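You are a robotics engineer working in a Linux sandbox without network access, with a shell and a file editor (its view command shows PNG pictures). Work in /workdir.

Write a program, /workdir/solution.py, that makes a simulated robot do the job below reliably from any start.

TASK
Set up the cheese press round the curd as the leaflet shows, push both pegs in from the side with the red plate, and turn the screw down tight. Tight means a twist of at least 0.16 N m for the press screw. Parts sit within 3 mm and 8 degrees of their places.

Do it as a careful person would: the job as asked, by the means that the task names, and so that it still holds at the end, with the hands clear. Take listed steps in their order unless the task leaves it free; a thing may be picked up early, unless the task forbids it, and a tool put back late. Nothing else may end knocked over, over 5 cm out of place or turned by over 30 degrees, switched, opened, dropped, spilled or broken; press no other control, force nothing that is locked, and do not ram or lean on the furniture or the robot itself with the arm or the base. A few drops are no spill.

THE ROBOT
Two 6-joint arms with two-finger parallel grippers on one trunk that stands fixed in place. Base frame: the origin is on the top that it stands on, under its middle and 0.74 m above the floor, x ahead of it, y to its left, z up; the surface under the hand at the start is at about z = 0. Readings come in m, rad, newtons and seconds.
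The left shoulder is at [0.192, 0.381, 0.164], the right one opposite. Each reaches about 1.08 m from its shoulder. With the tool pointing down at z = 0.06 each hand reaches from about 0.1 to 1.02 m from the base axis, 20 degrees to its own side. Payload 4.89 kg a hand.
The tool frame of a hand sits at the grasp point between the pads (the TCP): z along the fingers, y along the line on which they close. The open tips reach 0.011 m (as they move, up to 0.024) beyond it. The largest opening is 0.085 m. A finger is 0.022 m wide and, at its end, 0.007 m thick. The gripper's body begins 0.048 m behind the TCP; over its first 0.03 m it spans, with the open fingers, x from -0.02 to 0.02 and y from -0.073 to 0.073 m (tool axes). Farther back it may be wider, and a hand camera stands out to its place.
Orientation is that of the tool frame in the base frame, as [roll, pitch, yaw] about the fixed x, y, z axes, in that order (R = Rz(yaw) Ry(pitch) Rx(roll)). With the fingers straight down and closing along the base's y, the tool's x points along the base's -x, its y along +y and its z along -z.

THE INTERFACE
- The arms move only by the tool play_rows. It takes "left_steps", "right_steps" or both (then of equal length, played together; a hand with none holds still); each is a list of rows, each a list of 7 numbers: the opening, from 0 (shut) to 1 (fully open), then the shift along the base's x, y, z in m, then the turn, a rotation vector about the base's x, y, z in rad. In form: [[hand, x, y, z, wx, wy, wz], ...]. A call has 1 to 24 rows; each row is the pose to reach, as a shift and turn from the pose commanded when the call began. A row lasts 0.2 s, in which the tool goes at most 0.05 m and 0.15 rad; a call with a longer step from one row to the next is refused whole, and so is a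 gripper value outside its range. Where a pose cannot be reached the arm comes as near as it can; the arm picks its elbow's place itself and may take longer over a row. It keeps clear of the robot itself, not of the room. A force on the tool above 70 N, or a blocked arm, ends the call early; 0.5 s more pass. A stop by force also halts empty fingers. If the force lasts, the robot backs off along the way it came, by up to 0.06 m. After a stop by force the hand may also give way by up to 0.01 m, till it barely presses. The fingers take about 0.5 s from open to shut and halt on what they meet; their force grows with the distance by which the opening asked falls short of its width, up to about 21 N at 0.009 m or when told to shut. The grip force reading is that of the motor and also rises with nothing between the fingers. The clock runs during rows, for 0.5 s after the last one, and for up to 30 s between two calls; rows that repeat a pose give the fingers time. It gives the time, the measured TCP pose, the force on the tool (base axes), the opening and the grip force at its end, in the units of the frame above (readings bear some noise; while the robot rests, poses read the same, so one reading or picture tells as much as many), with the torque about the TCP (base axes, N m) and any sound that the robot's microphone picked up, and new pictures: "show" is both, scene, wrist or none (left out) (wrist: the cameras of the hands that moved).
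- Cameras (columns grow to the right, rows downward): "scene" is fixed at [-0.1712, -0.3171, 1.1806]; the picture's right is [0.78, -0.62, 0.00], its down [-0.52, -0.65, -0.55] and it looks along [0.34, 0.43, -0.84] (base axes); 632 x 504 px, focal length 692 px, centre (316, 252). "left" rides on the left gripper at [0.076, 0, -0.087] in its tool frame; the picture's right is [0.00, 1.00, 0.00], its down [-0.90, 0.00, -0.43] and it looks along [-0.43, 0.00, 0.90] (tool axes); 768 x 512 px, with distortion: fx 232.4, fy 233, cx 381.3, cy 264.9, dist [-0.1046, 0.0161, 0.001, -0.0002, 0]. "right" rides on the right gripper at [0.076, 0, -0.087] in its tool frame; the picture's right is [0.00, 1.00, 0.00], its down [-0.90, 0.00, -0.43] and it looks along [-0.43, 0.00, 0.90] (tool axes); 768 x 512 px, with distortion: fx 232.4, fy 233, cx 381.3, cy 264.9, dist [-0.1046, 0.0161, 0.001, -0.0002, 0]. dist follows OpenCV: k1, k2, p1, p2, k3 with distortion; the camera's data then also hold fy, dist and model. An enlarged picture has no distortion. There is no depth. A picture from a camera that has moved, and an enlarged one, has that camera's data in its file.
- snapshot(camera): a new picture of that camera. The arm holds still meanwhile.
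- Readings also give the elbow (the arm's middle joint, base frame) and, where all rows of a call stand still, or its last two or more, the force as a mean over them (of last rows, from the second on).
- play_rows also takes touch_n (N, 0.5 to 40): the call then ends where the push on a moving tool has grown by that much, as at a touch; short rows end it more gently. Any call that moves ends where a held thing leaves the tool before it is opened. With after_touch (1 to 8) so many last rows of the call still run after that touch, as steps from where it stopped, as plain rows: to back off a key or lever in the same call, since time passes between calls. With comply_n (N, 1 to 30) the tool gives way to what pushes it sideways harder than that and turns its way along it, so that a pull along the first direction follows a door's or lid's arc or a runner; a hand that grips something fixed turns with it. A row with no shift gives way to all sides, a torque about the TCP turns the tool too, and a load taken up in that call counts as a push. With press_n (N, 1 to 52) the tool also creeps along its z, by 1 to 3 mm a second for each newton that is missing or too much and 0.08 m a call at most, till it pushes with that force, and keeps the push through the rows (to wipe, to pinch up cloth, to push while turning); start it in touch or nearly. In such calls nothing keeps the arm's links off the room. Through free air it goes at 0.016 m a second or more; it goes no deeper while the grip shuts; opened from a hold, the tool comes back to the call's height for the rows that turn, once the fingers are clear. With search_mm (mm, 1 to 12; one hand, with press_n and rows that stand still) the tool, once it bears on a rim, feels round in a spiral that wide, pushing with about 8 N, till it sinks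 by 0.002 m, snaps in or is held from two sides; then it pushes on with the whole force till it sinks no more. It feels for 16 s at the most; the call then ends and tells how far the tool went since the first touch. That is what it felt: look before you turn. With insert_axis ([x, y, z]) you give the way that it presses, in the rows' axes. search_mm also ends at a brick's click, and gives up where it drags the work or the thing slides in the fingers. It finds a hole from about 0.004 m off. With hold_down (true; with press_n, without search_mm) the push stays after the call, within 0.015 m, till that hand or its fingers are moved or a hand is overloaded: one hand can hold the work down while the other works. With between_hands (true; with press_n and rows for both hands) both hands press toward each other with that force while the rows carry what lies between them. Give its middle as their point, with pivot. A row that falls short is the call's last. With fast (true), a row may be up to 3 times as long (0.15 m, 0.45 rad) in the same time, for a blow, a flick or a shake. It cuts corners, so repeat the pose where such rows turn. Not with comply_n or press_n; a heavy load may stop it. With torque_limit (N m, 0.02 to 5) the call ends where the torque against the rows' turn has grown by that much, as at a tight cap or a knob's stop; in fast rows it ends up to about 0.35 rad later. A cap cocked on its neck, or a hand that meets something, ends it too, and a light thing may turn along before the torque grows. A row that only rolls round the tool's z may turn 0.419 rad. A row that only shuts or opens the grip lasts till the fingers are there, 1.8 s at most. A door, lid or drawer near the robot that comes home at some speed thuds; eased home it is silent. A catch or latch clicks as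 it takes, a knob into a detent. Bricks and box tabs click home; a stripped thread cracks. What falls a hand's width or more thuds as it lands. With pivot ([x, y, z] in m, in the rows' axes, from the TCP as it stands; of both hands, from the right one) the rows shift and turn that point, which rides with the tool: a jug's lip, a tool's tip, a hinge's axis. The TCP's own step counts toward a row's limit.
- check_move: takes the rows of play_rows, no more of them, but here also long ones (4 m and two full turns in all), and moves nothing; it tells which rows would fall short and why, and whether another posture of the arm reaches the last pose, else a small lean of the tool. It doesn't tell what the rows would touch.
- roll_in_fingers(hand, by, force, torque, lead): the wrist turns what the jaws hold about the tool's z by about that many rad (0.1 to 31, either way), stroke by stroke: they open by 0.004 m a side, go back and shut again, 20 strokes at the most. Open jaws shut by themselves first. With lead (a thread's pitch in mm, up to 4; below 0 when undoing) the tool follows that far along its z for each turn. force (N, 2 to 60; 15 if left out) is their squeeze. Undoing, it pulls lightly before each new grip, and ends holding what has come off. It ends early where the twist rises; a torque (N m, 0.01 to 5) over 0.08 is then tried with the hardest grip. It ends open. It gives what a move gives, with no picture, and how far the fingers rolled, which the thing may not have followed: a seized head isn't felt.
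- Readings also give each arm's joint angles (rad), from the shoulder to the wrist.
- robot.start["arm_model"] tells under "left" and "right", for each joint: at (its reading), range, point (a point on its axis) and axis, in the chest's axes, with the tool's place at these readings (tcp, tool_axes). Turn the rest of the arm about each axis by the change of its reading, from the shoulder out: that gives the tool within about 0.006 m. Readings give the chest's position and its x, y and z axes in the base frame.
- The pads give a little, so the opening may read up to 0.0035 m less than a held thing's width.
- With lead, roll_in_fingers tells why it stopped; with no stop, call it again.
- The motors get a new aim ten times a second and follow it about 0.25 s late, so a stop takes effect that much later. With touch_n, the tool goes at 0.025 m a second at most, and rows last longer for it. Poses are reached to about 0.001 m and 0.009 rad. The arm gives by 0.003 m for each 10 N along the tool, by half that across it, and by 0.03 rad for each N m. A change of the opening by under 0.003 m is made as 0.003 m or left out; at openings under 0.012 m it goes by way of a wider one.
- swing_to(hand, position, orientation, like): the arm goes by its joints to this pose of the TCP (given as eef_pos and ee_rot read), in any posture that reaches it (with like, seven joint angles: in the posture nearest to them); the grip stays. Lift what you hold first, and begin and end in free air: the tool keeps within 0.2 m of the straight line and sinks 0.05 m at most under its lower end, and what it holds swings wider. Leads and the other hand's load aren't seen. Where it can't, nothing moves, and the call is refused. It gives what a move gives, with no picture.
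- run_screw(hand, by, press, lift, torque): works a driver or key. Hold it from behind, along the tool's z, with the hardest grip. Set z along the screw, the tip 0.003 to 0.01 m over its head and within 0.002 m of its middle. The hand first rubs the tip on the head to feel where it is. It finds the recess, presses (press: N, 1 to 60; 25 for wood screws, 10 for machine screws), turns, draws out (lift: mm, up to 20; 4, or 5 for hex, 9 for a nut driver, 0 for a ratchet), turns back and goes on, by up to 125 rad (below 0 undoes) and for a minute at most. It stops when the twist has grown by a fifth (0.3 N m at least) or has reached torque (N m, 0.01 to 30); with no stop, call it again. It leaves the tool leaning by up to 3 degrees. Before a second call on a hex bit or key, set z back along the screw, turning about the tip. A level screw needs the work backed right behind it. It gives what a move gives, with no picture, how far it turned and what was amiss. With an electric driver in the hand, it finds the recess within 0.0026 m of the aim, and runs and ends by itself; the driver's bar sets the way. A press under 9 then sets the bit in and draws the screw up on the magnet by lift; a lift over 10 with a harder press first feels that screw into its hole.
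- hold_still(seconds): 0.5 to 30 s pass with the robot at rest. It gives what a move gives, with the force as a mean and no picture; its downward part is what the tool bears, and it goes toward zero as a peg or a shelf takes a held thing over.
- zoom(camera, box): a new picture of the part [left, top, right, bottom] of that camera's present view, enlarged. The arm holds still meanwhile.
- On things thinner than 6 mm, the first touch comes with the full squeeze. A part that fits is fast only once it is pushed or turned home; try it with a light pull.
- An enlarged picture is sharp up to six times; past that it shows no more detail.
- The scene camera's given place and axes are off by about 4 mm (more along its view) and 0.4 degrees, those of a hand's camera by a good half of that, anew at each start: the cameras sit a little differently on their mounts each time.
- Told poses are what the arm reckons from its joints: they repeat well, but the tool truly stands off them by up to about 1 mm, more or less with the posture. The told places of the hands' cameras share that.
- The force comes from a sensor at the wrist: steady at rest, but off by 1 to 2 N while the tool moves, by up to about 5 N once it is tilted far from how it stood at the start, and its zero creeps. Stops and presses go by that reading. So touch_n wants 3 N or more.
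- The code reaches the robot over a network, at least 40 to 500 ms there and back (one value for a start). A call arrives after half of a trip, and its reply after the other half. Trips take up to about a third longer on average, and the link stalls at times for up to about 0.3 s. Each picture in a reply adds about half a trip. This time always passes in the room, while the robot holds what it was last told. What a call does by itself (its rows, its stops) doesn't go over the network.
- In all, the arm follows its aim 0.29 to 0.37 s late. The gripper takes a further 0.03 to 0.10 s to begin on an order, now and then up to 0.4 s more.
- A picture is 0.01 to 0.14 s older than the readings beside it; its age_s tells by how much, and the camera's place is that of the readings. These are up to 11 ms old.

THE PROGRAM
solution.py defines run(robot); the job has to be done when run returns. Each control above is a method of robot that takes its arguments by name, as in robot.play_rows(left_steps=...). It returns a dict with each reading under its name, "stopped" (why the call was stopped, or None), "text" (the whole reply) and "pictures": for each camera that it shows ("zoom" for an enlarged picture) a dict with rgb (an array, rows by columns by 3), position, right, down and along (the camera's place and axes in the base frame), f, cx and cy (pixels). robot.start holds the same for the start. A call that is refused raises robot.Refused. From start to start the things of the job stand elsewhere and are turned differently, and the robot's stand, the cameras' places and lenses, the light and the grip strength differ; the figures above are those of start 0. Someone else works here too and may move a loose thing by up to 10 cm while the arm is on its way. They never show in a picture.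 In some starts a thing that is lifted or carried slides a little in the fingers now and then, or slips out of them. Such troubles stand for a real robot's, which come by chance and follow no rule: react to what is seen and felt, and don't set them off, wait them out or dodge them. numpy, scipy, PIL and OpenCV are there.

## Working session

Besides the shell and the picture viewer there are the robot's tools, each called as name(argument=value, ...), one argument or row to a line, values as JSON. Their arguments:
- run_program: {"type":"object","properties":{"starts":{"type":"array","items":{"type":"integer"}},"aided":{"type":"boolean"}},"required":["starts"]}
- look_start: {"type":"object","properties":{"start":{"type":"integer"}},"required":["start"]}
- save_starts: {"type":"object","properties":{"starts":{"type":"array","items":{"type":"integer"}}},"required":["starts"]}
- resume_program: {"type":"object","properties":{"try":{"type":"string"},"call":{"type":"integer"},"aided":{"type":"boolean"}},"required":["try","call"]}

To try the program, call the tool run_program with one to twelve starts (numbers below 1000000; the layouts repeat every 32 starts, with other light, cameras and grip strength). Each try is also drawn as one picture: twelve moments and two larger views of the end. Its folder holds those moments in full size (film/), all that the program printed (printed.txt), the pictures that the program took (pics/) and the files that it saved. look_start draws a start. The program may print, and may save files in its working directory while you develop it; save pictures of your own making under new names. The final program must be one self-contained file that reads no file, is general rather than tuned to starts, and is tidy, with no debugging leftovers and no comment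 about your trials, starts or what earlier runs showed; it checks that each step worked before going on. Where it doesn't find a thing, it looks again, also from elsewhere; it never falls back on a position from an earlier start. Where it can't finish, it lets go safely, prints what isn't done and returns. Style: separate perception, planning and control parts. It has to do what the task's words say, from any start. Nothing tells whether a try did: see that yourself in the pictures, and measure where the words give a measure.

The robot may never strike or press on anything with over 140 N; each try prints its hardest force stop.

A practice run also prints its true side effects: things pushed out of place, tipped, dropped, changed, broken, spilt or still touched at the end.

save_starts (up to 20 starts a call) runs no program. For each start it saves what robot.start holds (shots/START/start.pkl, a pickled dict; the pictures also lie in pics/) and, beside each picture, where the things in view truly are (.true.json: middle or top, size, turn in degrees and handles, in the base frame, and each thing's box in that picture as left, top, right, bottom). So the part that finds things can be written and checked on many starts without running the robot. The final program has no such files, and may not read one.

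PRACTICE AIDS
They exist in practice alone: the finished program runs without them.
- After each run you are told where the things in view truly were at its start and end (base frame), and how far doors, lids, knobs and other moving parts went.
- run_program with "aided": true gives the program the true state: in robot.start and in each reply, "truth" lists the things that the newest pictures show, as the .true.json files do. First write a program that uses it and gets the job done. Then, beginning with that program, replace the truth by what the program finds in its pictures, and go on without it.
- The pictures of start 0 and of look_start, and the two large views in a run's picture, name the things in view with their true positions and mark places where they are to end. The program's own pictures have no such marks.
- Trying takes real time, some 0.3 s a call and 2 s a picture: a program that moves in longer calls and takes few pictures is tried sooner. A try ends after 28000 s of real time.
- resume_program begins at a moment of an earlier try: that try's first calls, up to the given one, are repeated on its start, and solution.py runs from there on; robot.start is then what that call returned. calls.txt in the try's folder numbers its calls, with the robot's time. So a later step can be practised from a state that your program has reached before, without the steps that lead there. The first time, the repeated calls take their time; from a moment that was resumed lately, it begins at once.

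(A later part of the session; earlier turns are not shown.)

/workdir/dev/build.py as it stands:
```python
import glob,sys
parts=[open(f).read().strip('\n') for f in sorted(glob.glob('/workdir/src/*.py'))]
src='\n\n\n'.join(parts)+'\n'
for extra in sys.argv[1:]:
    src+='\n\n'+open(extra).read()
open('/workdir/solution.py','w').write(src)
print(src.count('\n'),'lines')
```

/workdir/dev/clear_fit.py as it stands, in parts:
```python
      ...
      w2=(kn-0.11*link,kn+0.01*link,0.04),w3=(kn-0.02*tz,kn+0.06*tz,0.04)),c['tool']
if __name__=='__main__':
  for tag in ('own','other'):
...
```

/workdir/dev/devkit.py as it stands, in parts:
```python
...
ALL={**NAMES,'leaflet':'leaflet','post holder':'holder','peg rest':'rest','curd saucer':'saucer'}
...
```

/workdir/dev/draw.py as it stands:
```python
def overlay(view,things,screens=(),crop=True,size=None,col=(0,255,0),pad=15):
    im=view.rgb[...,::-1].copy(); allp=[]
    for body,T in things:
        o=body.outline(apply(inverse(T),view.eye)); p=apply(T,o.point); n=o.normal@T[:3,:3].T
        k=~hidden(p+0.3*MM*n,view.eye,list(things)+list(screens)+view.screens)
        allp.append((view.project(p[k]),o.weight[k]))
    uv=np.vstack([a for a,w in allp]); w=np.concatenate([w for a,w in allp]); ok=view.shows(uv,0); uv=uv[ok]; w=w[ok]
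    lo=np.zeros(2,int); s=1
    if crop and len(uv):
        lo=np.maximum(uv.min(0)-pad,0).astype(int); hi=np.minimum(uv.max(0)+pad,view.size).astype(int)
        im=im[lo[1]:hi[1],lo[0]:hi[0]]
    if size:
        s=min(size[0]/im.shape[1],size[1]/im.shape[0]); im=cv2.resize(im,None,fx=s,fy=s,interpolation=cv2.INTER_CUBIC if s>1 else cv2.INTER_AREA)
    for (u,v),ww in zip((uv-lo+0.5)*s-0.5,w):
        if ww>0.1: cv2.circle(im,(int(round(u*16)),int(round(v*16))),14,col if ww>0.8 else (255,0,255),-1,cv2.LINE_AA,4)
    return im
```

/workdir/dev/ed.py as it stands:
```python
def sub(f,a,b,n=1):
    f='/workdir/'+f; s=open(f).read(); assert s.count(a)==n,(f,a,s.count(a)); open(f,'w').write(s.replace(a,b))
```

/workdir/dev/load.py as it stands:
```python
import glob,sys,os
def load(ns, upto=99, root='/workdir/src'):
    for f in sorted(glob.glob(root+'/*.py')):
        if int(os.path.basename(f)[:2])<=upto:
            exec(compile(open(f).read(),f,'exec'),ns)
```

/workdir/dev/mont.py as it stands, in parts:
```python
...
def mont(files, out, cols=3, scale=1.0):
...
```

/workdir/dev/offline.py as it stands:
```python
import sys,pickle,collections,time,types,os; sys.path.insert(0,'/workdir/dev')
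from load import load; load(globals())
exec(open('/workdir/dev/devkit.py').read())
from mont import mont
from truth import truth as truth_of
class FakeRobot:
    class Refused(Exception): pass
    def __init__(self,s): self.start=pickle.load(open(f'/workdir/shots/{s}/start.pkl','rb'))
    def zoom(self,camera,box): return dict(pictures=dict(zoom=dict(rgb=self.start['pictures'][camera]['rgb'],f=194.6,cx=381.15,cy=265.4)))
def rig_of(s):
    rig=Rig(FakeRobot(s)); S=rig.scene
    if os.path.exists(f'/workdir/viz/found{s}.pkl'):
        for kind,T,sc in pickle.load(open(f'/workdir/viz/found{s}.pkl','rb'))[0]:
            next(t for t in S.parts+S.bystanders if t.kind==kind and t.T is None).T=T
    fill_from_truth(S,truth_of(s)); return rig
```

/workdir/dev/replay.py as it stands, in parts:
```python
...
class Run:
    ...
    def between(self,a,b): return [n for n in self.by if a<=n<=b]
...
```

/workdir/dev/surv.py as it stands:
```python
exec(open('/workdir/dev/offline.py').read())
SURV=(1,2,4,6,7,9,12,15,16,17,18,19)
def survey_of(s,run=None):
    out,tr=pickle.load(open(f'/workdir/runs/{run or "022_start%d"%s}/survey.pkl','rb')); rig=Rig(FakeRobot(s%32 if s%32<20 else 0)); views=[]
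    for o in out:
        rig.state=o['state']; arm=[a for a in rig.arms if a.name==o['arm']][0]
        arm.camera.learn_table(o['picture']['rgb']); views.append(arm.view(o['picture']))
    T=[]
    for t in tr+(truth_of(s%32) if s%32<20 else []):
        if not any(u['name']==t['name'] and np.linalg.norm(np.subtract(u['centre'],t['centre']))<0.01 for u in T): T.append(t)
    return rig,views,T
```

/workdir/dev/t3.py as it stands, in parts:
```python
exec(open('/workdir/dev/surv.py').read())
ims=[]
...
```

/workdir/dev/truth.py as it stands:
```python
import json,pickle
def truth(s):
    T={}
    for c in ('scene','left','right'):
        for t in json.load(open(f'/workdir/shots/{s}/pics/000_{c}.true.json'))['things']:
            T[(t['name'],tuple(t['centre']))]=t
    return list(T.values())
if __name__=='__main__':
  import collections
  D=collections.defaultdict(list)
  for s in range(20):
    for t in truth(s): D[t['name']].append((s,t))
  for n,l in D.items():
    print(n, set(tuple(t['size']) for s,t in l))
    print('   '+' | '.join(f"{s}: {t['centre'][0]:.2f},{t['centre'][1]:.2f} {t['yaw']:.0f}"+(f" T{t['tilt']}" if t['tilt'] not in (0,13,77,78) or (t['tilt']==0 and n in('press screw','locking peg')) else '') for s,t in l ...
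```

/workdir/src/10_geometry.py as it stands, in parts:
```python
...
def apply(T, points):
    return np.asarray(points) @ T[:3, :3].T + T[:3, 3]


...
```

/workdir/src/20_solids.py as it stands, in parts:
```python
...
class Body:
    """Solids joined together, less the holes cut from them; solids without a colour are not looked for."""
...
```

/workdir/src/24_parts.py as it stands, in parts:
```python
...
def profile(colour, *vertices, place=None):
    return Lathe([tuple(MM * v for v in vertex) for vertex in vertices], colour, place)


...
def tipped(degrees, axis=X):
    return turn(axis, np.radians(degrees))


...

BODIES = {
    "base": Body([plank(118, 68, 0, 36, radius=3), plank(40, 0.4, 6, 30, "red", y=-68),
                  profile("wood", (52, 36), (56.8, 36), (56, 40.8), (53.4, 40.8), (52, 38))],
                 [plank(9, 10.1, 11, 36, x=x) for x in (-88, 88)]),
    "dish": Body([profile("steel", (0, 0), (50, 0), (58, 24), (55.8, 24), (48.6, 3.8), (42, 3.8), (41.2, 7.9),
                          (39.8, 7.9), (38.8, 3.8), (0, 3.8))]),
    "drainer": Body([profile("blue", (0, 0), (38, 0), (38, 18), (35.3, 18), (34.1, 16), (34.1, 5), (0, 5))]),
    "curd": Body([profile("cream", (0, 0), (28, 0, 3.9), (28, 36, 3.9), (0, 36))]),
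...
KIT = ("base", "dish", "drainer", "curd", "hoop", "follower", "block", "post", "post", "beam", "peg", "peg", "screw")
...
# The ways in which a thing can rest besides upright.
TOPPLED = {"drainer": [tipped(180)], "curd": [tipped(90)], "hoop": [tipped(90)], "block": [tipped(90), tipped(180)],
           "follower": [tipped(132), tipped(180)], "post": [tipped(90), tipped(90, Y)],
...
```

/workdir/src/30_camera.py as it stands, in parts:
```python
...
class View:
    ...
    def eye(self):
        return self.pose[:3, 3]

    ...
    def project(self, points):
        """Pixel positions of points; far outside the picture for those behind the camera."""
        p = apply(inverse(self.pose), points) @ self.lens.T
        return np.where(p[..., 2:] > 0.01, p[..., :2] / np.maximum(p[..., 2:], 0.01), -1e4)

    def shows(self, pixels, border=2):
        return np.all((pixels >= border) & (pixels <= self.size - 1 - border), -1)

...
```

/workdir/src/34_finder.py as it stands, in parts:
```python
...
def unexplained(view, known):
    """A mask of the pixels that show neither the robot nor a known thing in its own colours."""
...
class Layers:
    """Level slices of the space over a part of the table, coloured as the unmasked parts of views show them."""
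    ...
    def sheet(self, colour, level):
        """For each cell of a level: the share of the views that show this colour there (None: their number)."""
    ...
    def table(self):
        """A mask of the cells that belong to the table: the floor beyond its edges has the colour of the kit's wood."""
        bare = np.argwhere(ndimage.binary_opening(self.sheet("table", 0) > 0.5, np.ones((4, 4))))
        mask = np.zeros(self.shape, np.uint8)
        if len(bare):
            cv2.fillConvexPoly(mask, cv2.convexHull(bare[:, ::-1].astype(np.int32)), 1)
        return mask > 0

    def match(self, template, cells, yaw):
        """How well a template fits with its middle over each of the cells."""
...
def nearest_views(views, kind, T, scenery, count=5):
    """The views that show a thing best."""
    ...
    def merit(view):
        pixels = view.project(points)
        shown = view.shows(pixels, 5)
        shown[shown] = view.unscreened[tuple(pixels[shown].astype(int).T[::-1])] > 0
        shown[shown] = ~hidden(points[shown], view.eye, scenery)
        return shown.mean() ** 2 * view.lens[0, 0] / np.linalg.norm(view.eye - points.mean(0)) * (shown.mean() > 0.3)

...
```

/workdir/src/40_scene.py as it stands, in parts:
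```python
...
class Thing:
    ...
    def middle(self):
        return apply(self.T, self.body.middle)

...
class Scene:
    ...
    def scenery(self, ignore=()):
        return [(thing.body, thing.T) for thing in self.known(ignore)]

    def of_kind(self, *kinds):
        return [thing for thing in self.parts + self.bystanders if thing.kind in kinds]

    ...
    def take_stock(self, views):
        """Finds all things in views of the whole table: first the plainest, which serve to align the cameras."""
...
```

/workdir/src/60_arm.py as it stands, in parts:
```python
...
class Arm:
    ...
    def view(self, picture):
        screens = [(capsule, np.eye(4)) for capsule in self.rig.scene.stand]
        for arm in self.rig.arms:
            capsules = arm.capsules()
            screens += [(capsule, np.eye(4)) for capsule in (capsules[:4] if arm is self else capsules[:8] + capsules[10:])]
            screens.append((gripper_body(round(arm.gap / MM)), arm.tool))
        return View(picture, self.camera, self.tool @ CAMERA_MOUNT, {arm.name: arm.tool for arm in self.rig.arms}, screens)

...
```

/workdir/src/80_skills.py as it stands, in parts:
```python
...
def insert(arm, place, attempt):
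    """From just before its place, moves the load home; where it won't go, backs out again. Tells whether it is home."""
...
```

```bash
cd /workdir && ls -t /tmp/*.py | head -8; cat $(ls -t /tmp/*.py | head -3); cat dev/replay.py dev/spy.py; ls runs
```

```text
/tmp/c.py
/tmp/d.py
/tmp/x2.py
/tmp/r.py
/tmp/b.py
/tmp/e.py
/tmp/a.py
/tmp/x.py
exec(open('/workdir/dev/replay.py').read())
ims=[]
for name in ('032_start3','032_start14'):
    R=Run(name); n0=int(R.cks[0][-8:-4])
    ns=[n for n in R.between(0,n0) if R.by[n]['lens'][0,0]<262 and R.by[n]['lens'][0,0]>255]
    vs=R.views(*ns); rig=R.ck(n0); S=rig.scene
    th=S.of_kind('drainer')[0]; sc=S.scenery([th]); 
    for v in nearest_views(vs,'drainer',th.T,sc):
        p,nr,_=skin_of('drainer'); p=apply(th.T,p); px=v.project(p); ok=v.shows(px)&(np.sum(nr*unit(v.eye-p),1)>0.25); ok[ok]=~hidden(p[ok]+MM*nr[ok],v.eye,[(th.body,th.T)]+sc+v.screens)
        if not ok.any(): continue
        c,r=np.round(px[ok]).astype(int).T; t=v.tints[r,c]; print(name,ns[vs.index(v)],np.round(np.percentile(t,[20,50,80],axis=0).T.ravel(),2),round(likeness(t,'blue').mean(),2))
        x,y=np.round(px.mean(0)).astype(int); ims.append(cv2.resize(np.pad(v.rgb,((60,60),(60,60),(0,0)))[y:y+120,x:x+120,::-1],None,fx=2,fy=2))
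mont(ims,'/workdir/viz/a.png',5,1)
exec(open('/workdir/dev/offline.py').read())
from scipy.optimize import least_squares
P=pickle.load(open('/workdir/runs/033_start5/probes.pkl','rb')); rig=Rig(FakeRobot(0)); L,R=rig.arms; S=rig.scene
P=[p for p in P if p[1] is not None and 'body' in p[2] and p[0]=='left']
col=R.kinematics.base*[1,1,0]
T=np.array([p[1] for p in P]); op=np.array([p[4] for p in P])
cap=S.stand[6]; foot=S.stand[5]
h=hand_spheres(30); c=np.einsum('nij,sj->nsi',T[:,:3,:3],h[:,:3])+T[:,None,:3,3]
d=cap.depth(c)-h[:,3]; df=foot.depth(c)-h[:,3]
groups=dict(pad=h[:,4]<2*MM,link=h[:,4]==3*MM); n=len(h)
for k,i in (('b1',-6),('b2',-5),('back',-4),('cam0',-3),('cam1',-2),('cam2',-1)): groups[k]=np.arange(n)==n+i
G={k:d[:,m].min(1) for k,m in groups.items()}; G['foot']=df.min(1)
for k in G: print(k,np.round(np.percentile(G[k]*1000,[0,2,10,50])))
def model(x):
    sp=np.array([[0,s*x[0],x[1],x[2]] for s in (-1,1)]+[[0,s*x[3],x[4],x[5]] for s in (-1,1)]+[[0,0,x[6],x[7]],[x[8],0,x[9],x[10]],[0,0,x[11],x[12]]])
    c=np.einsum('nij,sj->nsi',T[:,:3,:3],sp[:,:3])+T[:,None,:3,3]
    return Capsule(col+x[13]*Z,col+0.179*Z,0.062).depth(c)-sp[:,3]
best=None; rng=np.random.default_rng(0)
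for k in range(30):
    x0=np.array([0.02,0,0.035,0.05,-0.07,0.045,-0.1,0.06,0.06,-0.1,0.03,-0.15,0.06,0.03])+rng.normal(0,0.01,14)
    r=least_squares(lambda x:model(x).min(1),x0,loss='soft_l1',f_scale=0.002)
    if best is None or r.cost<best.cost: best=r
print(np.round(best.x*1000)); M=model(best.x); print(np.round(np.percentile(M.min(1)*1000,[0,2,10,50,90,98,100]),1),np.bincount(M.argmin(1)))
import re
def _probe_run(job):
    rig=job.rig; robot=rig.robot; L,R=rig.arms; rng=np.random.default_rng(1); out=[]
    def goto(a,*p): return a.travel(a.kinematics.forward(a.kinematics.from_polar(np.array([p]))[0]))
    def first_bad(arm,Ts,opening):
        rows=[[opening,*(T[:3,3]-arm.aim[:3,3]),*rotvec_between(arm.aim,T)] for T in Ts]
        text=robot.check_move(**{arm.name+'_steps':np.array(rows).tolist()})['text']
        m=re.search(r'\(row (\d+): ([^;]*); short by ([\d.]+) m and ([\d.]+)',text)
        return (int(m[1])-1,m[2],float(m[3]),text) if m else (None,'ok',0,text)
    col=R.kinematics.base*[1,1,0]
    def probes(arm,n,azs,tag):
        for i in range(n):
            az=rng.uniform(*azs); d=np.array([np.cos(az),np.sin(az),0]); z=rng.uniform(0.005,0.03) if i%3 else rng.uniform(0.03,0.1)
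            tilt=rng.uniform(0,0.9)*(i%4>0); ta=az+np.pi+rng.normal(0,0.7); ap=np.sin(tilt)*np.array([np.cos(ta),np.sin(ta),0])-np.cos(tilt)*Z
            yaw=rng.uniform(-np.pi,np.pi); F=frame((0,0,0),ap,[np.cos(yaw),np.sin(yaw),0])
            at=lambda r: shift(col+r*d+z*Z)@F
            q=arm.kinematics.solve(at(0.24))
            if np.isnan(q).any() or abs(q[5]-arm.joints[5])>2.6: continue
            k=arm.kinematics; lead=list(k.chain(arm.joints+np.linspace(0,1,7)[1:,None]*(q-arm.joints))['tool'])
            op=[0.2,0.4,1.0][i%3 if i%2 else 0]
            try:
                rs=np.linspace(0.23,0.06,18); b,why,sm,text=first_bad(arm,lead+[at(r) for r in rs],op)
                if b is None or b<7: out.append((tag,None,why,b)); continue
                rs=np.linspace(rs[b-7],rs[b-6]-0.006,17); b,why,sm,text=first_bad(arm,lead+[at(r) for r in rs],op)
                if b and b>6: out.append((tag,at(rs[b-7]),why,sm,op,arm.other.joints))
            except robot.Refused as e: print('refused',e)
    R.park(R.kinematics.from_polar(np.array([[-2.15,0.33,0.42,0,0,0]]))[0])
    L.grip(0.03)
    T=shift(0.13,-0.2,0.2)@L.kinematics.forward(L.kinematics.from_polar(np.array([[1.4,0.5,0.42,0,0,0]]))[0])@np.eye(4); T[:3,3]=(0.15,-0.2,0.15)
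    print(L.travel(T),L.joints)
    probes(L,450,(0.5,1.7),'left')
    pickle.dump(out,open('probes.pkl','wb'))
    L.park(); R.grip(0.03); print(goto(R,-0.3,0.3,0.3,0,0,0))
    probes(R,450,(-1.2,1.2),'right')
    pickle.dump(out,open('probes.pkl','wb')); print(Counter((o[0],o[1] is None,o[2]) for o in out))
Job.carry_out=_probe_run
Job.leave=lambda job: None
# load a spied run: R=Run('024_start7'); R.at(n) -> (rig, view) for the look made at call n
exec(open('/workdir/dev/offline.py').read())
import glob, json
class Run:
    def __init__(self,name):
        self.dir='/workdir/runs/'+name; self.looks=[]
        with open(self.dir+'/looks.pkl','rb') as f:
            while True:
                try: self.looks.append(pickle.load(f))
                except EOFError: break
        pics=sorted(glob.glob(self.dir+'/pics/*_zoom.png'),key=lambda p:int(os.path.basename(p).split('_')[0]))[2*(int(name[:3])<29):]
        for l,p in zip(self.looks,pics): l['pic']=p
        self.by={l['n']:l for l in self.looks}
        self.rig=Rig(FakeRobot(0)); self.cks=sorted(glob.glob(self.dir+'/ck*.pkl'))
    def restore(self,ck):
        rig=self.rig; S=rig.scene; things=S.parts+S.bystanders; S.left_edge=ck['edge']; rig.state.update(ck['state'])
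        for t,v in zip(things,ck['things']): t.T,t.held,t.fitted,t.side=v
        for a,c in zip(rig.arms,ck['arms']):
            a.camera.correction=c['corr']; a.aim=c['aim']; a.opening=c['opening']; a.camera.samples=[np.tile(c['table'],(5,1))]
            a.load=c['load'] and Load(things[c['load'][0]],c['load'][1])
        if ck.get('heights') is not None: S.set_clutter(ck['heights'])
        return rig
    def ck(self,n): return self.restore(pickle.load(open(f'{self.dir}/ck{n:04d}.pkl','rb')))
    def view(self,n):
        l=self.by[n]; self.restore(l); self.arm=arm=next(a for a in self.rig.arms if a.name==l['arm']); K=l['lens']
        self.truth=l['truth']
        v=arm.view(dict(rgb=cv2.imread(l['pic'])[...,::-1],f=K[0,0],cx=K[0,2]+0.5,cy=K[1,2]+0.5)); v.tints; return v
    def views(self,*ns): return [self.view(n) for n in ns]
    def between(self,a,b): return [n for n in self.by if a<=n<=b]
    def err(self,kind,T):
        c=[np.array(t['centre'])-apply(T,BODIES[kind].middle) for t in self.truth if ALL.get(t['name'])==kind]
        return np.round(-min(c,key=np.linalg.norm)*1000,1) if c else None
mm=lambda v: np.round(np.asarray(v)*1000,1)
# ---- development logging (never part of the final program)
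import pickle, sys, time, traceback
exec(open('/workdir/dev/devkit.py').read())
SPY = dict(n=0, truth=[], rig=None, looks=[], quiet=0)
RESUME = globals().get('RESUME')
def log(*a, **k):
    rig = SPY['rig']
    with open('log.txt', 'a') as f: print(f"[{SPY['n']} {rig.state['clock'] if rig else 0:.0f}s c{time.process_time():.0f}]", *a, file=f, **k)
class Counted:
    def __init__(self, robot): self.__dict__.update(robot=robot, Refused=robot.Refused, start=robot.start)
    def __getattr__(self, name):
        f = getattr(self.robot, name)
        def g(**kw):
            SPY['n'] += 1; r = f(**kw)
            if r.get('truth'): SPY['truth'] = r['truth']
            if r.get('stopped') and 'as much as' not in r['stopped']: log('  STOP', name, r['stopped'][:150])
            if name == 'play_rows' and 'short' in r['text']: log('  TEXT', r['text'][max(r['text'].index('short') - 30, 0):][:130].replace('\n', ' '))
            for k in r:
                if 'sound' in k or 'heard' in k: log('  SOUND', r[k])
            return r
        return g
def snap(rig):
    S = rig.scene; things = S.parts + S.bystanders
    return dict(state={k: v for k, v in rig.state.items() if k not in ('pictures', 'truth')}, edge=S.left_edge,
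                things=[(t.T, t.held, t.fitted, t.side) for t in things],
                arms=[dict(corr=a.camera.correction, aim=a.aim, opening=a.opening, table=np.median(np.vstack(a.camera.samples), 0),
                           load=a.load and (things.index(a.load.thing), a.load.T)) for a in rig.arms])
def restore(rig, ck):
    S = rig.scene; things = S.parts + S.bystanders; S.left_edge = ck['edge']
    for t, v in zip(things, ck['things']): t.T, t.held, t.fitted, t.side = v
    for a, c in zip(rig.arms, ck['arms']):
        a.camera.correction = c['corr']; a.aim = c['aim']; a.opening = c['opening']; a.camera.samples = [np.tile(c['table'], (50000, 1))]
        a.load = c['load'] and Load(things[c['load'][0]], c['load'][1])
    if ck.get('heights') is not None: S.set_clutter(ck['heights'])
def err(kind, T):
    c = [np.array(t['centre']) - apply(T, BODIES[kind].middle) for t in SPY['truth'] if ALL.get(t['name']) == kind]
    return 'e' + str(np.round(-min(c, key=np.linalg.norm) * 1000, 1)) if c else ''
def hook(owner, name, before=None, after=None):
    f = owner[name] if isinstance(owner, dict) else getattr(owner, name)
    def g(*a, **k):
        x = before(*a, **k) if before else None
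        r = f(*a, **k)
        if after: after(r, x, *a, **k)
        return r
    owner.__setitem__(name, g) if isinstance(owner, dict) else setattr(owner, name, g)
G = globals(); mm = lambda v: np.round(np.asarray(v) * 1000, 1)
def _look(v, x, arm, *a, **k):
    if a and a[0] is not None and not SPY['quiet'] and v.shows(v.project(a[0])).mean() < 0.95: log(f'    look covers {v.shows(v.project(a[0])).mean():.2f} f{v.lens[0,0]:.0f}')
    SPY['looks'].append(dict(n=SPY['n'], arm=arm.name, lens=v.lens, truth=SPY['truth'], **snap(arm.rig)))
    with open('looks.pkl', 'ab') as f: pickle.dump(SPY['looks'][-1], f)
hook(Arm, 'look', after=_look)
def _refit(r, T0, S, t, views, *a, **k):
    if not SPY['quiet'] or r < 0.7: log(f'    refit {t.kind} {r:.2f} v{len(views)} d{mm(t.middle - apply(T0, t.body.middle))} r{mm(np.linalg.norm(rotvec_between(T0, t.T))):.0f}', err(t.kind, t.T))
hook(Scene, 'refit', lambda S, t, *a, **k: t.T, _refit)
def _held(r, x, kind, T, tool, *a):
    m = BODIES[kind].middle; log(f'    held {kind} {r.score:.2f} d{mm((apply(r.T, m) - apply(T, m)) @ tool[:3, :3])} r{np.round(rotvec_between(T, r.T) @ tool[:3, :3] * 1000)}', err(kind, r.T))
hook(G, 'fit_held', after=_held)
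def _found(r, x, *a, **k):
    if r or not SPY['quiet']: log('    found', *[f'{s.kind} {s.score:.2f} {np.round(apply(s.T, BODIES[s.kind].middle)[:2], 2)}' for s in r], sep=' | ')
hook(G, 'find_things', after=_found)
def quiet(d): SPY['quiet'] += d
for name in ('explore', 'look_again'): hook(G, name, lambda *a: quiet(1), lambda *a: quiet(-1))
for name in ('look_again', 'search_table', 'set_aside', 'push_home', 'tighten'):
    hook(G, name, lambda *a, name=name: log('--', name, np.round(a[1], 3) if name == 'look_again' else ''))
for name in ('relocate', 'relocate_press'): hook(Scene, name, after=lambda r, x, *a, name=name, **k: log('   ', name, r))
hook(Scene, 'calibrate', after=lambda r, x, S, cam, name, views: log('  calibrate', name, r, len(views), mm(cam.correction[:3, 3]), mm(rotvec_between(np.eye(4), cam.correction))))
hook(G, 'red_plate_seen', after=lambda r, x, *a: log(f'  red {r:.2f}'))
hook(G, 'plan_step', after=lambda P, x, rig, kind, failed: log('==', kind, P and f'{P.thing.kind} {P.arm.name} cost {P.cost:.2f} g{P.grasp.cost:.2f} w{P.grasp.width*1000:.0f}/{P.grasp.gap*1000:.0f} tilt {np.degrees(np.arccos(-P.tool[2,2].clip(-1,1))):.0f} side {P.place.side} at {np.round(P.thing.middle,3)} park {P.parking[0]:.1f}'))
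def _go(r, x, arm, T, *a, **k):
    if 'touch_n' in k and (r or k['touch_n'] < 10): log(f"    go touch {k['touch_n']} -> {r} off{mm(arm.tool[:3, 3] - T[:3, 3])} F{arm.reading('force')} gap {arm.gap*1000:.1f}")
hook(Arm, 'go', after=_go)
hook(Arm, 'grip', after=lambda r, x, arm, o: o in (0, CURD_GAP) and log(f"    grip gap {arm.gap*1000:.1f} f{arm.reading('grasp_force')}"))
hook(Arm, 'play', after=lambda r, x, arm, poses, **k: (r == 'fell short' and log('  SHORT', mm(arm.tool[:3, 3] - poses[-1][:3, 3]), np.round(arm.joints, 2)),
     SPY.get('wind') and (r or abs(arm.reading('moment')[2]) > 0.07) and log(f"    wind q{arm.joints[5]:.2f} m{arm.reading('moment')[2]:.2f} gap {arm.gap*1000:.1f}")))
hook(G, 'wind', lambda *a: SPY.update(wind=1), lambda *a: SPY.update(wind=0))
hook(G, 'push_in', after=lambda r, x, arm, place, *a: log('  pushed', arm.load.thing.kind, mm(misfit(arm.load.thing.kind, arm.tool @ arm.load.T, place))))
def _seat(S, part): return [mm(misfit(part.kind, part.T, p)) for p in open_places(S, part.kind)]
hook(G, 'seat', _seat, lambda r, x, S, part: min(abs(m[0]) + m[1] for m in x) < 30 and log('  seat', part.kind, r, min(x, key=lambda m: m[1])))
hook(G, 'check_peg', after=lambda r, x, arm, peg: log('  peg gap', mm(peg_gap(arm.rig.scene, peg))))
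hook(G, 'check_screw', after=lambda r, x, arm, s: log('  screw gap', mm(screw_gap(arm.rig.scene)), err('screw', s.T)))
hook(Job, 'note', lambda job, t: (SPY.update(quiet=0), log('TROUBLE', t)))
def _ck(job):
    if job.explored and not any(a.load for a in job.rig.arms):
        pickle.dump(dict(snap(job.rig), heights=job.scene.heights, doubtful=job.doubtful, tight=job.tight), open(f"ck{SPY['n']:04d}.pkl", 'wb'))
hook(Job, 'recover', _ck)
_run, _explore, _Job = run, explore, Job
def run(robot):
    r = Counted(robot)
    if RESUME:
        ck = pickle.load(open(f'/workdir/runs/{RESUME[0]}/ck{RESUME[1]:04d}.pkl', 'rb')); SPY['n'] = RESUME[1]
        r.start = {**ck['state'], **robot.start, 'pictures': pickle.load(open('/workdir/shots/0/start.pkl', 'rb'))['pictures']}
    def job_of(rig):
        SPY['rig'] = rig; job = _Job(rig)
        if RESUME: restore(rig, ck); job.doubtful, job.tight, job.explored = ck['doubtful'], ck['tight'], True
        return job
    G['Job'] = job_of
    _run(r); log('END')
002_start0
003_start13
004_start2
005_start2
006_start13
007_start18
008_start14
009_start14
010_start14
011_start14
012_start14
013_start14
014_start14
015_start14
016_start14
017_start14
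018_start14
019_start14
020_start9
021_start15
021_start9
022_start1
022_start12
022_start15
022_start16
022_start17
022_start18
022_start19
022_start2
022_start4
022_start6
022_start7
022_start9
023_start14
023_start7
024_start14
024_start3
024_start7
025_start3
026_start3
027_start14
028_start14
029_start0
029_start1
029_start14
029_start3
029_start5
029_start8
030_start0
031_start0
032_start0
032_start1
032_start14
032_start3
032_start5
032_start8
033_start5
```

```bash
cd /workdir && cat > dev/stock.py <<'EOF'
# take_stock on saved surveys: dev/stock.py 022_start1 032_start3 ...
exec(open('/workdir/dev/replay.py').read()); exec(open('/workdir/dev/surv.py').read().split('\n',1)[1])
def load_survey(name):
    s=int(name.split('start')[1])
    if name.startswith('022'): return survey_of(s)
    R=Run(name); n0=int(R.cks[0][-8:-4]); ns=[n for n in R.between(0,n0) if 255<R.by[n]['lens'][0,0]<262 and all(t[0] is None or i in (7,8) for i,t in enumerate(R.by[n]['things']))]
    tr=[]
    for n in ns:
        for t in R.by[n]['truth']:
            if not any(u['name']==t['name'] and np.linalg.norm(np.subtract(u['centre'],t['centre']))<0.01 for u in tr): tr.append(t)
    vs=R.views(*ns); R.rig.scene.clutter=R.rig.scene.heights=None
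    return R.rig,vs,tr
if __name__=='__main__':
  for name in sys.argv[1:]:
    rig,views,tr=load_survey(name); S=rig.scene; got=[]; _ft=find_things
    def ft(*a,**k):
        r=_ft(*a,**k); got.extend(r); return r
    find_things=ft; t0=time.time(); S.take_stock(views); find_things=_ft
    def e(x): return min([np.linalg.norm(apply(x.T,BODIES[x.kind].middle)-t['centre'])*1000 for t in tr if ALL.get(t['name'])==x.kind]+[999])
    print(name,len(views),f'{time.time()-t0:.0f}s','missing',[t.kind for t in S.parts+S.bystanders if t.T is None],*[f'{x.kind} {x.score:.2f}/{e(x):.0f}' for x in got if x.kind=='drainer' or (x.score<0.68 or 6<e(x)<999) and x.kind in KIT],flush=True)
EOF
python - <<'EOF'
import sys; sys.path.insert(0,'/workdir/dev')
from ed import sub
sub('src/24_parts.py','''    "drainer": Body([profile("blue", (0, 0), (38, 0), (38, 18), (35.3, 18), (34.1, 16), (34.1, 5), (0, 5))]),''',
'''    "drainer": Body([profile("blue", (34.1, 0), (38, 0), (38, 18), (35.3, 18), (34.1, 16), (34.1, 5)),
                     profile(None, (0, 0), (36, 0), (36, 5), (0, 5))]),''')
sub('src/24_parts.py','''TOPPLED = {"drainer": [tipped(180)], "curd": [tipped(90)], "hoop": [tipped(90)], "block": [tipped(90), tipped(180)],''','''TOPPLED = {"curd": [tipped(90)], "hoop": [tipped(90)], "block": [tipped(90), tipped(180)],''')
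EOF
python dev/build.py; (python dev/stock.py 022_start{1,2,4,6,7,9} 032_start{0,1,3} > /tmp/s1.txt 2>&1 &  python dev/stock.py 022_start{12,15,16,17,18,19} 032_start{5,8,14} > /tmp/s2.txt 2>&1; wait); cat /tmp/s1.txt /tmp/s2.txt
```

```text
2813 lines
022_start1 14 50s missing ['leaflet'] drainer 0.82/2
022_start2 14 42s missing ['leaflet'] drainer 0.68/6
022_start4 14 42s missing ['leaflet'] drainer 0.80/3
022_start6 11 38s missing ['leaflet'] drainer 0.79/4
022_start7 14 42s missing ['leaflet'] hoop 0.93/7 drainer 0.69/6
022_start9 14 40s missing ['leaflet'] drainer 0.68/4
032_start0 22 61s missing ['leaflet', 'leaflet'] drainer 0.74/1
032_start1 22 51s missing ['leaflet'] drainer 0.70/2
032_start3 24 60s missing ['leaflet', 'leaflet'] dish 0.68/5 hoop 0.66/3 base 0.63/4 screw 0.73/525 drainer 0.59/0
022_start12 14 53s missing ['leaflet'] drainer 0.77/3
022_start15 14 55s missing ['leaflet'] drainer 0.65/5 hoop 0.64/3
022_start16 14 43s missing ['leaflet'] dish 0.87/7 drainer 0.73/6
022_start17 14 49s missing ['block', 'leaflet', 'leaflet'] drainer 0.72/5
022_start18 14 40s missing [] drainer 0.75/2
022_start19 14 45s missing ['leaflet'] drainer 0.77/2
032_start5 21 61s missing ['leaflet', 'leaflet'] drainer 0.77/1
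032_start8 21 57s missing ['leaflet'] drainer 0.75/1
032_start14 22 56s missing ['leaflet'] drainer 0.64/3 screw 0.75/440 post 0.61/689
```

```bash
cd /workdir && grep -a "found" runs/032_start3/log.txt | head -8; grep -a "found" runs/032_start14/log.txt | head -8; cat > /tmp/a.py <<'EOF'
__name__='x'
exec(open('/workdir/dev/stock.py').read())
for name in ('032_start3','032_start14'):
    rig,views,tr=load_survey(name)
    for t in tr:
        if ALL.get(t['name']) in ('screw','post'): print(name,t['name'],t['centre'])
    for t in truth_of(int(name[9:])):
        if ALL.get(t['name']) in ('screw','post'): print(' start',t['name'],t['centre'])
EOF
python /tmp/a.py; grep -n "ALL *=" -A3 dev/devkit.py
```

```text
[10 13s c9] |     found | post 0.80 [ 0.09 -0.07] | post 0.60 [0.47 0.37]
[50 85s c21] |     found | hoop 0.91 [0.39 0.51] | saucer 0.86 [0.41 0.64] | dish 0.80 [0.26 0.54] | holder 0.73 [0.44 0.06] | base 0.68 [0.36 0.31]
[50 85s c28] |     found | beam 0.84 [0.24 0.33]
[50 85s c47] |     found | peg 0.94 [ 0.55 -0.04] | peg 0.94 [0.21 0.15] | curd 0.90 [0.31 0.67] | follower 0.80 [0.15 0.27] | post 0.78 [0.47 0.37] | block 0.78 [0.33 0.09] | rest 0.77 [ 0.26 -0.04] | screw 0.75 [0.25 0.07] | post 0.81 [ 0.08 -0.07]
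[50 85s c50] |     found | drainer 0.59 [0.14 0.68]
[81 195s c64] |     found | dish 0.73 [0.26 0.54]
[178 354s c83] |     found
[181 357s c83] |     found | follower 0.68 [0.16 0.27]
[10 13s c8] |     found | post 0.72 [0.37 0.04] | post 0.76 [0.46 0.16]
[46 82s c19] |     found | dish 0.88 [0.25 0.42] | saucer 0.88 [0.41 0.54] | hoop 0.86 [0.45 0.41] | base 0.84 [0.34 0.23] | holder 0.72 [ 0.44 -0.04] | drainer 0.68 [0.27 0.57]
[46 82s c26] |     found | beam 0.88 [0.12 0.17] | leaflet 0.84 [0.62 0.28] | leaflet 0.75 [ 0.62 -0.61]
[46 82s c42] |     found | peg 0.96 [ 0.34 -0.13] | peg 0.96 [ 0.55 -0.17] | follower 0.91 [0.27 0.04] | curd 0.91 [0.55 0.59] | post 0.84 [0.37 0.04] | block 0.81 [0.13 0.03] | screw 0.77 [ 0.3  -0.04] | rest 0.74 [ 0.26 -0.14] | post 0.84 [0.47 0.16]
[101 234s c65] |     found | drainer 0.90 [0.25 0.52]
[155 323s c81] |     found | hoop 0.71 [0.45 0.41]
[366 691s c123] |     found | screw 0.68 [ 0.29 -0.04]
[369 695s c125] |     found | screw 0.66 [ 0.29 -0.04]
032_start3 press post [0.083, -0.067, 0.096]
032_start3 press post [0.477, 0.369, 0.096]
032_start3 press screw [0.248, 0.065, 0.016]
 start press post [0.083, -0.067, 0.096]
 start press post [0.477, 0.369, 0.096]
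 start press screw [0.248, 0.065, 0.016]
032_start14 press post [0.466, 0.157, 0.096]
032_start14 press post [0.365, 0.045, 0.096]
032_start14 press screw [0.293, -0.038, 0.016]
 start press post [0.466, 0.157, 0.096]
 start press post [0.365, 0.045, 0.096]
 start press screw [0.293, -0.038, 0.016]
6:ALL={**NAMES,'leaflet':'leaflet','post holder':'holder','peg rest':'rest','curd saucer':'saucer'}
7-def truth_pose(t):
8-    kind=ALL[t['name']]; b=BODIES[kind]; yaw=np.radians(t['yaw']); tilt=np.radians(t['tilt'])
9-    if kind=='peg': R=turn(Z,yaw)@turn(X,np.radians(84.6))
```

```bash
cd /workdir && cat > /tmp/a.py <<'EOF'
__name__='x'
exec(open('/workdir/dev/stock.py').read())
ims=[]
for name in ('032_start3','032_start14'):
    rig,views,tr=load_survey(name); S=rig.scene; S.take_stock(views)
    for th in S.of_kind('screw','post'):
        e=min(np.linalg.norm(th.middle-t['centre'])*1000 for t in tr if ALL.get(t['name'])==th.kind)
        print(name,th.kind,th.middle.round(3),round(e), th.T[2,2].round(2))
        if e>20:
            for v in nearest_views(views,th.kind,th.T,S.scenery([th]))[:3]:
                print(views.index(v), v.eye.round(2))
                im=overlay(v,[(th.body,th.T)]); x,y=np.round(v.project(th.middle)).astype(int)
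                ims.append(cv2.resize(np.pad(im,((80,80),(80,80),(0,0)))[y:y+160,x:x+160],None,fx=2,fy=2))
mont(ims,'/workdir/viz/a.png',4,1)
EOF
python /tmp/a.py
```

```text
032_start3 post [0.477 0.369 0.096] 0 1.0
032_start3 post [ 0.083 -0.067  0.096] 0 1.0
032_start3 screw [ 0.008 -0.401  0.01 ] 525 0.26
14 [0.39 0.52 0.45]Traceback (most recent call last):
  File "/tmp/a.py", line 13, in <module>
    ims.append(cv2.resize(np.pad(im,((80,80),(80,80),(0,0)))[y:y+160,x:x+160],None,fx=2,fy=2))
               ~~~~~~~~~~^^^^^^^^^^^^^^^^^^^^^^^^^^^^^^^^^^^^^^^^^^^^^^^^^^^^^^^^^^^^^^^^^^^^
cv2.error: OpenCV(4.12.0) /io/opencv/modules/imgproc/src/resize.cpp:4208: error: (-215:Assertion failed) !ssize.empty() in function 'resize'
```

View /workdir/viz/a.png

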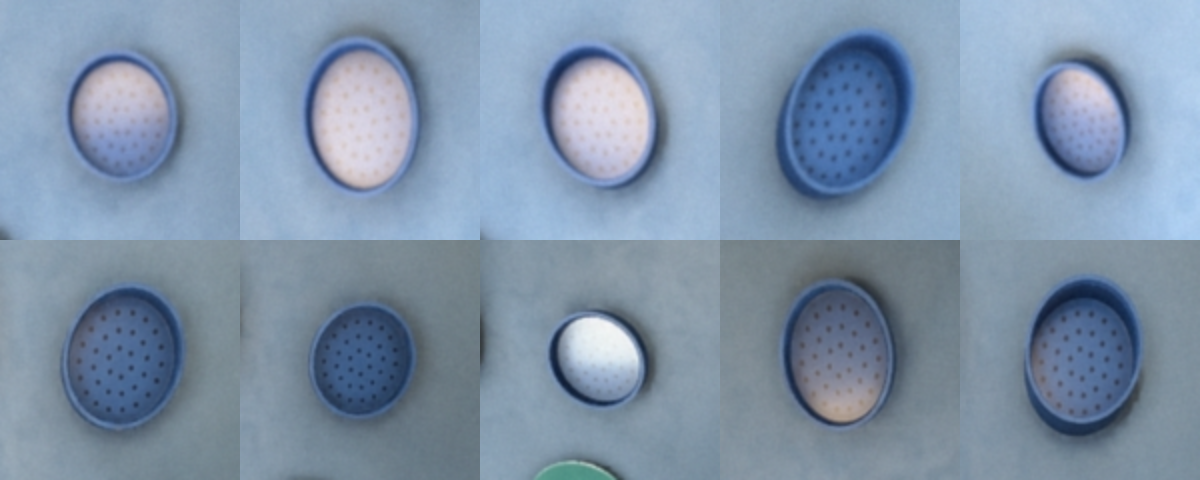

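```bash
cd /workdir && cat > /tmp/a.py <<'EOF'
__name__='x'
exec(open('/workdir/dev/stock.py').read())
for name in ('032_start14',):
    rig,views,tr=load_survey(name); S=rig.scene; S.take_stock(views)
    for th in S.of_kind('screw','post'):
        e=min(np.linalg.norm(th.middle-t['centre'])*1000 for t in tr if ALL.get(t['name'])==th.kind)
        print(name,th.kind,th.middle.round(3),round(e), th.T[2,2].round(2),[(views.index(v), v.eye.round(2)) for v in nearest_views(views,th.kind,th.T,S.scenery([th]))])
EOF
python /tmp/a.py; cat src/22_robot_shapes.py
```

```text
032_start14 post [0.366 0.045 0.097] 2 1.0 [(1, array([0.39, 0.09, 0.36])), (16, array([0.35, 0.07, 0.44])), (7, array([ 0.35, -0.07,  0.43])), (4, array([0.31, 0.05, 0.46])), (18, array([0.26, 0.24, 0.43]))]
032_start14 post [-0.085  0.562  0.014] 689 -0.0 [(2, array([0.52, 0.63, 0.45])), (3, array([0.38, 0.54, 0.45])), (13, array([0.54, 0.29, 0.45])), (14, array([0.38, 0.3 , 0.45]))]
032_start14 screw [ 0.11  -0.438  0.009] 440 0.25 [(3, array([0.38, 0.54, 0.45])), (2, array([0.52, 0.63, 0.45])), (13, array([0.54, 0.29, 0.45]))]
# ======================================================================================
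# The robot's own shape
# ======================================================================================

FULL_GAP = 0.0853
CAMERA_MOUNT = frame((0.0756, 0, -0.087), (-0.4307, 0, 0.9025), Y)
TOOL_DOWN = frame((0, 0, 0), -Z, -X)

# The robot may stop an arm that comes nearer than this to its own shoulder and column, or to the other arm.
OWN_BERTH, OTHER_BERTH, LEAST_BERTH = 0.028, 0.034, 0.008


def finger_reach(gap):
    """How far the finger tips stand beyond the tool's origin at an opening."""
    return 0.011 - 0.044 + np.sqrt(0.0575 ** 2 - (0.037 - (FULL_GAP - gap) / 2) ** 2)


def bar(a, b, width, thickness):
    """A link of the gripper, between two points (y, z) of the tool frame."""
    a, b = np.array([0, *a]), np.array([0, *b])
    half = np.array([width, thickness, thickness]) / 2
    return Block(-half, half + np.linalg.norm(b - a) * Z, radius=0.45 * thickness, place=frame(a, b - a, X))


def finger_pads(gap):
    y, tip = gap / 2, finger_reach(gap)
    return [Block((-0.011, y, tip - 0.038), (0.011, y + 0.0073, tip), place=turn(Z, a)) for a in (0, np.pi)]


@lru_cache(None)
def gripper_body(gap_mm):
    """The gripper in the tool frame, for an opening in whole millimetres."""
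    gap = gap_mm * MM
    y, tip, shut = gap / 2, finger_reach(gap), 1 - gap / FULL_GAP
    solids = finger_pads(gap)
    elbow = (0.063 - 0.012 * shut ** 1.5, -0.088 + 0.024 * shut)
    for a in (0, np.pi):
        solids.append(Block((-0.008, y + 0.007, tip - 0.045), (0.008, y + 0.0138, tip - 0.0065), place=turn(Z, a)))
    for s in (-1, 1):
        inner, outer = (s * (y + 0.0075), tip - 0.043), (s * (y + 0.026), tip - 0.051)
        solids += [bar(inner, (s * 0.013, -0.078), 0.036, 0.012), bar(inner, outer, 0.026, 0.012),
                   bar(outer, (s * elbow[0], elbow[1]), 0.027, 0.013)]
    solids += [Block((-0.017, -0.022, -0.075), (0.017, 0.022, -0.049)),
               Block((-0.02, -0.05, -0.095), (0.02, 0.05, -0.066), radius=0.012)]
    return Body(solids)


def spheres_in(block):
    """Spheres (x, y, z, radius) that fill a block."""
    radius = block.half.min()
    ticks = [np.linspace(lo + radius, hi - radius, int(np.ceil((hi - lo - 2 * radius) / (1.9 * radius) - 0.01)) + 1)
             for lo, hi in zip(block.low, block.high)]
    centres = apply(block.place, list(itertools.product(*ticks)))
    return np.column_stack([centres, np.full(len(centres), radius)])


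@lru_cache(None)
def hand_spheres(gap_mm):
    """Rows of (x, y, z, radius, margin) that stand for the gripper and its camera."""
    solids = gripper_body(gap_mm).solids
    corners = np.vstack([pad.corners() for pad in solids[:2]])
    groups = [(np.column_stack([corners, np.zeros(len(corners))]), MM),
              (np.vstack([spheres_in(s) for s in solids[:4]]), 1.2 * MM),
              (np.vstack([spheres_in(s) for s in solids[4:]]), 3 * MM),
              (np.array([[0, 0, -0.105, 0.04], [0, 0, -0.135, 0.043], [-0.042, 0, -0.105, 0.022],
                         [0.05, 0, -0.11, 0.02], [0.082, -0.01, -0.099, 0.024], [0.082, 0.01, -0.099, 0.024]]), 8 * MM)]
    return np.vstack([np.column_stack([rows, np.full(len(rows), margin)]) for rows, margin in groups])


def arm_capsules(kinematics, q):
    """The arm's links as (start, end, radius), from the shoulder to the wrist, for rows of joint angles."""
    c = kinematics.chain(q)
    side, link, elbow, wrist, knuckle = (c[k] for k in ("side", "link", "elbow", "wrist", "knuckle"))
    base, tool_z = kinematics.base + 0 * side, c["tool"][:, :3, 2]
    offset = kinematics.shoulder_offset * side
    return [(base + 0.05 * side, base + 0.158 * side, 0.062), (base + offset, elbow + offset, 0.052),
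            (elbow + 0.02 * side, elbow + 0.155 * side, 0.06), (elbow, wrist, 0.042),
            (wrist - 0.015 * side, wrist + 0.11 * side, 0.042), (knuckle - 0.11 * link, knuckle, 0.042),
            (knuckle - 0.02 * tool_z, knuckle + 0.085 * tool_z, 0.042)]


def stand_capsules(bases):
    """What of the robot never moves: the arms' columns and the camera pole between them."""
    found = [((0, 0, 0), (0, 0, 0.03), 0.05), ((-0.08, 0, 0.075), (0.025, 0, 0.075), 0.035),
             ((-0.01, 0, 0.08), (-0.2, 0, 0.9), 0.025)]
    for base in bases:
        found += [(base * [1, 1, 0], base * [1, 1, 0.1], 0.078), (base * [1, 1, 0.38], base + 0.015 * Z, 0.062, OWN_BERTH)]
    return [Capsule(*c) for c in found]


class Capsule:
    """A round-ended rod in the base frame; it screens and collides like a body, and arms give it a berth."""

    def __init__(self, start, end, thickness, berth=LEAST_BERTH):
        self.start, self.span = np.ravel(start).astype(float), np.ravel(end) - np.ravel(start)
        self.thickness, self.berth = thickness, berth
        self.middle = self.start + self.span / 2
        self.radius = np.linalg.norm(self.span) / 2 + thickness

    def depth(self, points, within=None):
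        p = points - self.start
        p = p - np.clip(p @ self.span / (self.span @ self.span), 0, 1)[..., None] * self.span
        return np.sqrt(np.einsum("...i,...i", p, p)) - self.thickness
```

```bash
cd /workdir && cat > /tmp/a.py <<'EOF'
__name__='x'
exec(open('/workdir/dev/stock.py').read())
P=np.array([t['centre'] for s in range(20) for t in truth_of(s) if ALL.get(t['name']) in KIT]); print(P.min(0),P.max(0), np.sort(P[:,0])[:10])
ims=[]
for name in ('032_start14','032_start3','022_start9','022_start1'):
    rig,views,tr=load_survey(name); S=rig.scene
    L=Layers(views,[unexplained(v,[]) for v in views],S.LOW[:2],S.HIGH[:2])
    im=np.dstack([L.sheet('table',0),L.table*0.5,L.sheet('wood',0)]).astype(np.float32)
    ims.append((im.clip(0,1)*255).astype(np.uint8)[::-1,::-1].copy())
mont(ims,'/workdir/viz/a.png',2,1)
EOF
python /tmp/a.py
```

```text
[ 0.035 -0.553  0.006] [0.644 0.714 0.096] [0.035 0.045 0.062 0.079 0.083 0.088 0.093 0.095 0.099 0.104]
```

View /workdir/viz/a.png

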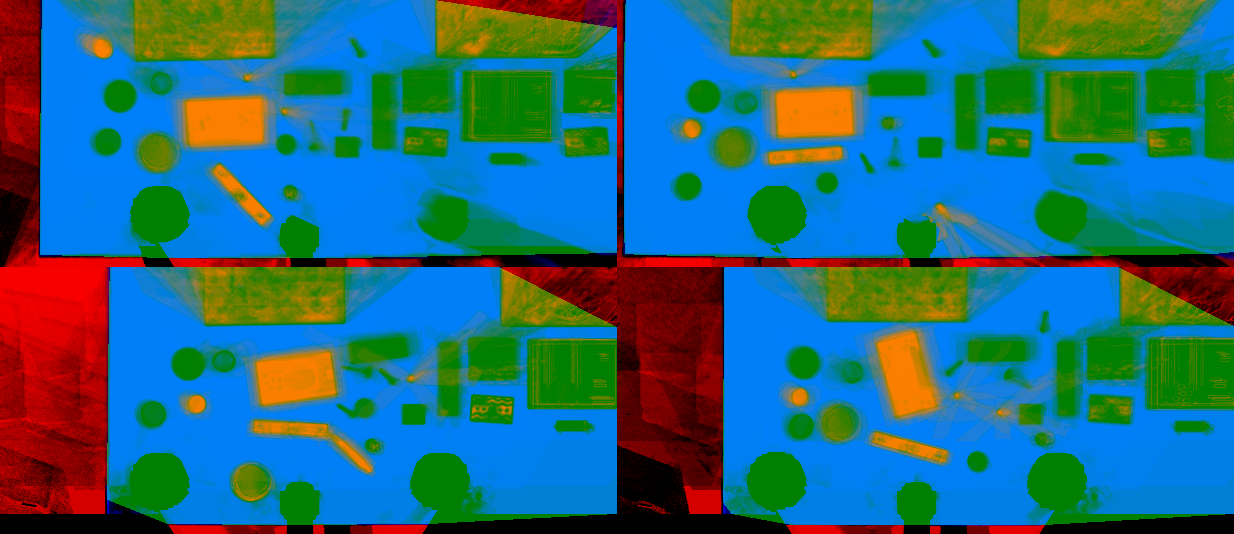

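```bash
cd /workdir && python - <<'EOF'
import sys; sys.path.insert(0,'/workdir/dev')
from ed import sub
sub('src/34_finder.py','''        """A mask of the cells that belong to the table: the floor beyond its edges has the colour of the kit's wood."""''',
'''        """A mask of the cells well within the table: the floor beyond its edges has the colour of the kit's wood."""''')
sub('src/34_finder.py','''        return mask > 0

    def match''','''        return ndimage.binary_erosion(mask, iterations=round(0.015 / self.cell), border_value=1)

    def match''')
sub('src/34_finder.py','''        shown = view.shows(pixels, 5)
        shown[shown] = view.unscreened''','''        shown = view.shows(pixels, 5) & (np.linalg.norm(points - view.eye, axis=1) < 0.8)
        shown[shown] = view.unscreened''')
sub('src/24_parts.py','''BODIES = {
    "base"''','''# The drainer's floor mirrors the lamps, so it is given no colour.
BODIES = {
    "base"''')
EOF
python dev/build.py; (python dev/stock.py 022_start{1,2,4,6,7,9} 032_start{0,1,3} > /tmp/s1.txt 2>&1 &  python dev/stock.py 022_start{12,15,16,17,18,19} 032_start{5,8,14} > /tmp/s2.txt 2>&1; wait); cat /tmp/s1.txt /tmp/s2.txt
```

```text
2814 lines
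022_start1 14 48s missing ['leaflet'] drainer 0.82/2
022_start2 14 45s missing ['leaflet'] drainer 0.68/6
022_start4 14 43s missing ['leaflet'] drainer 0.80/3
022_start6 11 41s missing ['leaflet'] drainer 0.79/4
022_start7 14 42s missing ['leaflet'] hoop 0.93/7 drainer 0.69/6
022_start9 14 40s missing ['leaflet'] drainer 0.68/4
032_start0 22 60s missing ['leaflet', 'leaflet'] drainer 0.74/1
032_start1 22 59s missing ['leaflet'] drainer 0.70/2
032_start3 24 65s missing ['leaflet', 'leaflet'] dish 0.68/5 hoop 0.66/3 base 0.63/4 drainer 0.59/0
022_start12 14 51s missing ['leaflet'] drainer 0.77/3
022_start15 14 45s missing ['leaflet'] drainer 0.65/5 hoop 0.64/3
022_start16 14 41s missing ['leaflet'] dish 0.87/7 drainer 0.73/6
022_start17 14 49s missing ['block', 'leaflet', 'leaflet'] drainer 0.72/5
022_start18 14 45s missing ['leaflet'] drainer 0.75/2
022_start19 14 45s missing ['leaflet'] drainer 0.77/2
032_start5 21 67s missing ['leaflet', 'leaflet'] drainer 0.77/1
032_start8 21 63s missing ['leaflet'] drainer 0.75/1
032_start14 22 58s missing ['leaflet'] drainer 0.64/3
```

```bash
cd /workdir && python dev/mock.py 14 2>&1 | tail -3; python dev/build.py dev/spy.py
```

```text
the press is set up, pegged and tight
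2913 lines
```

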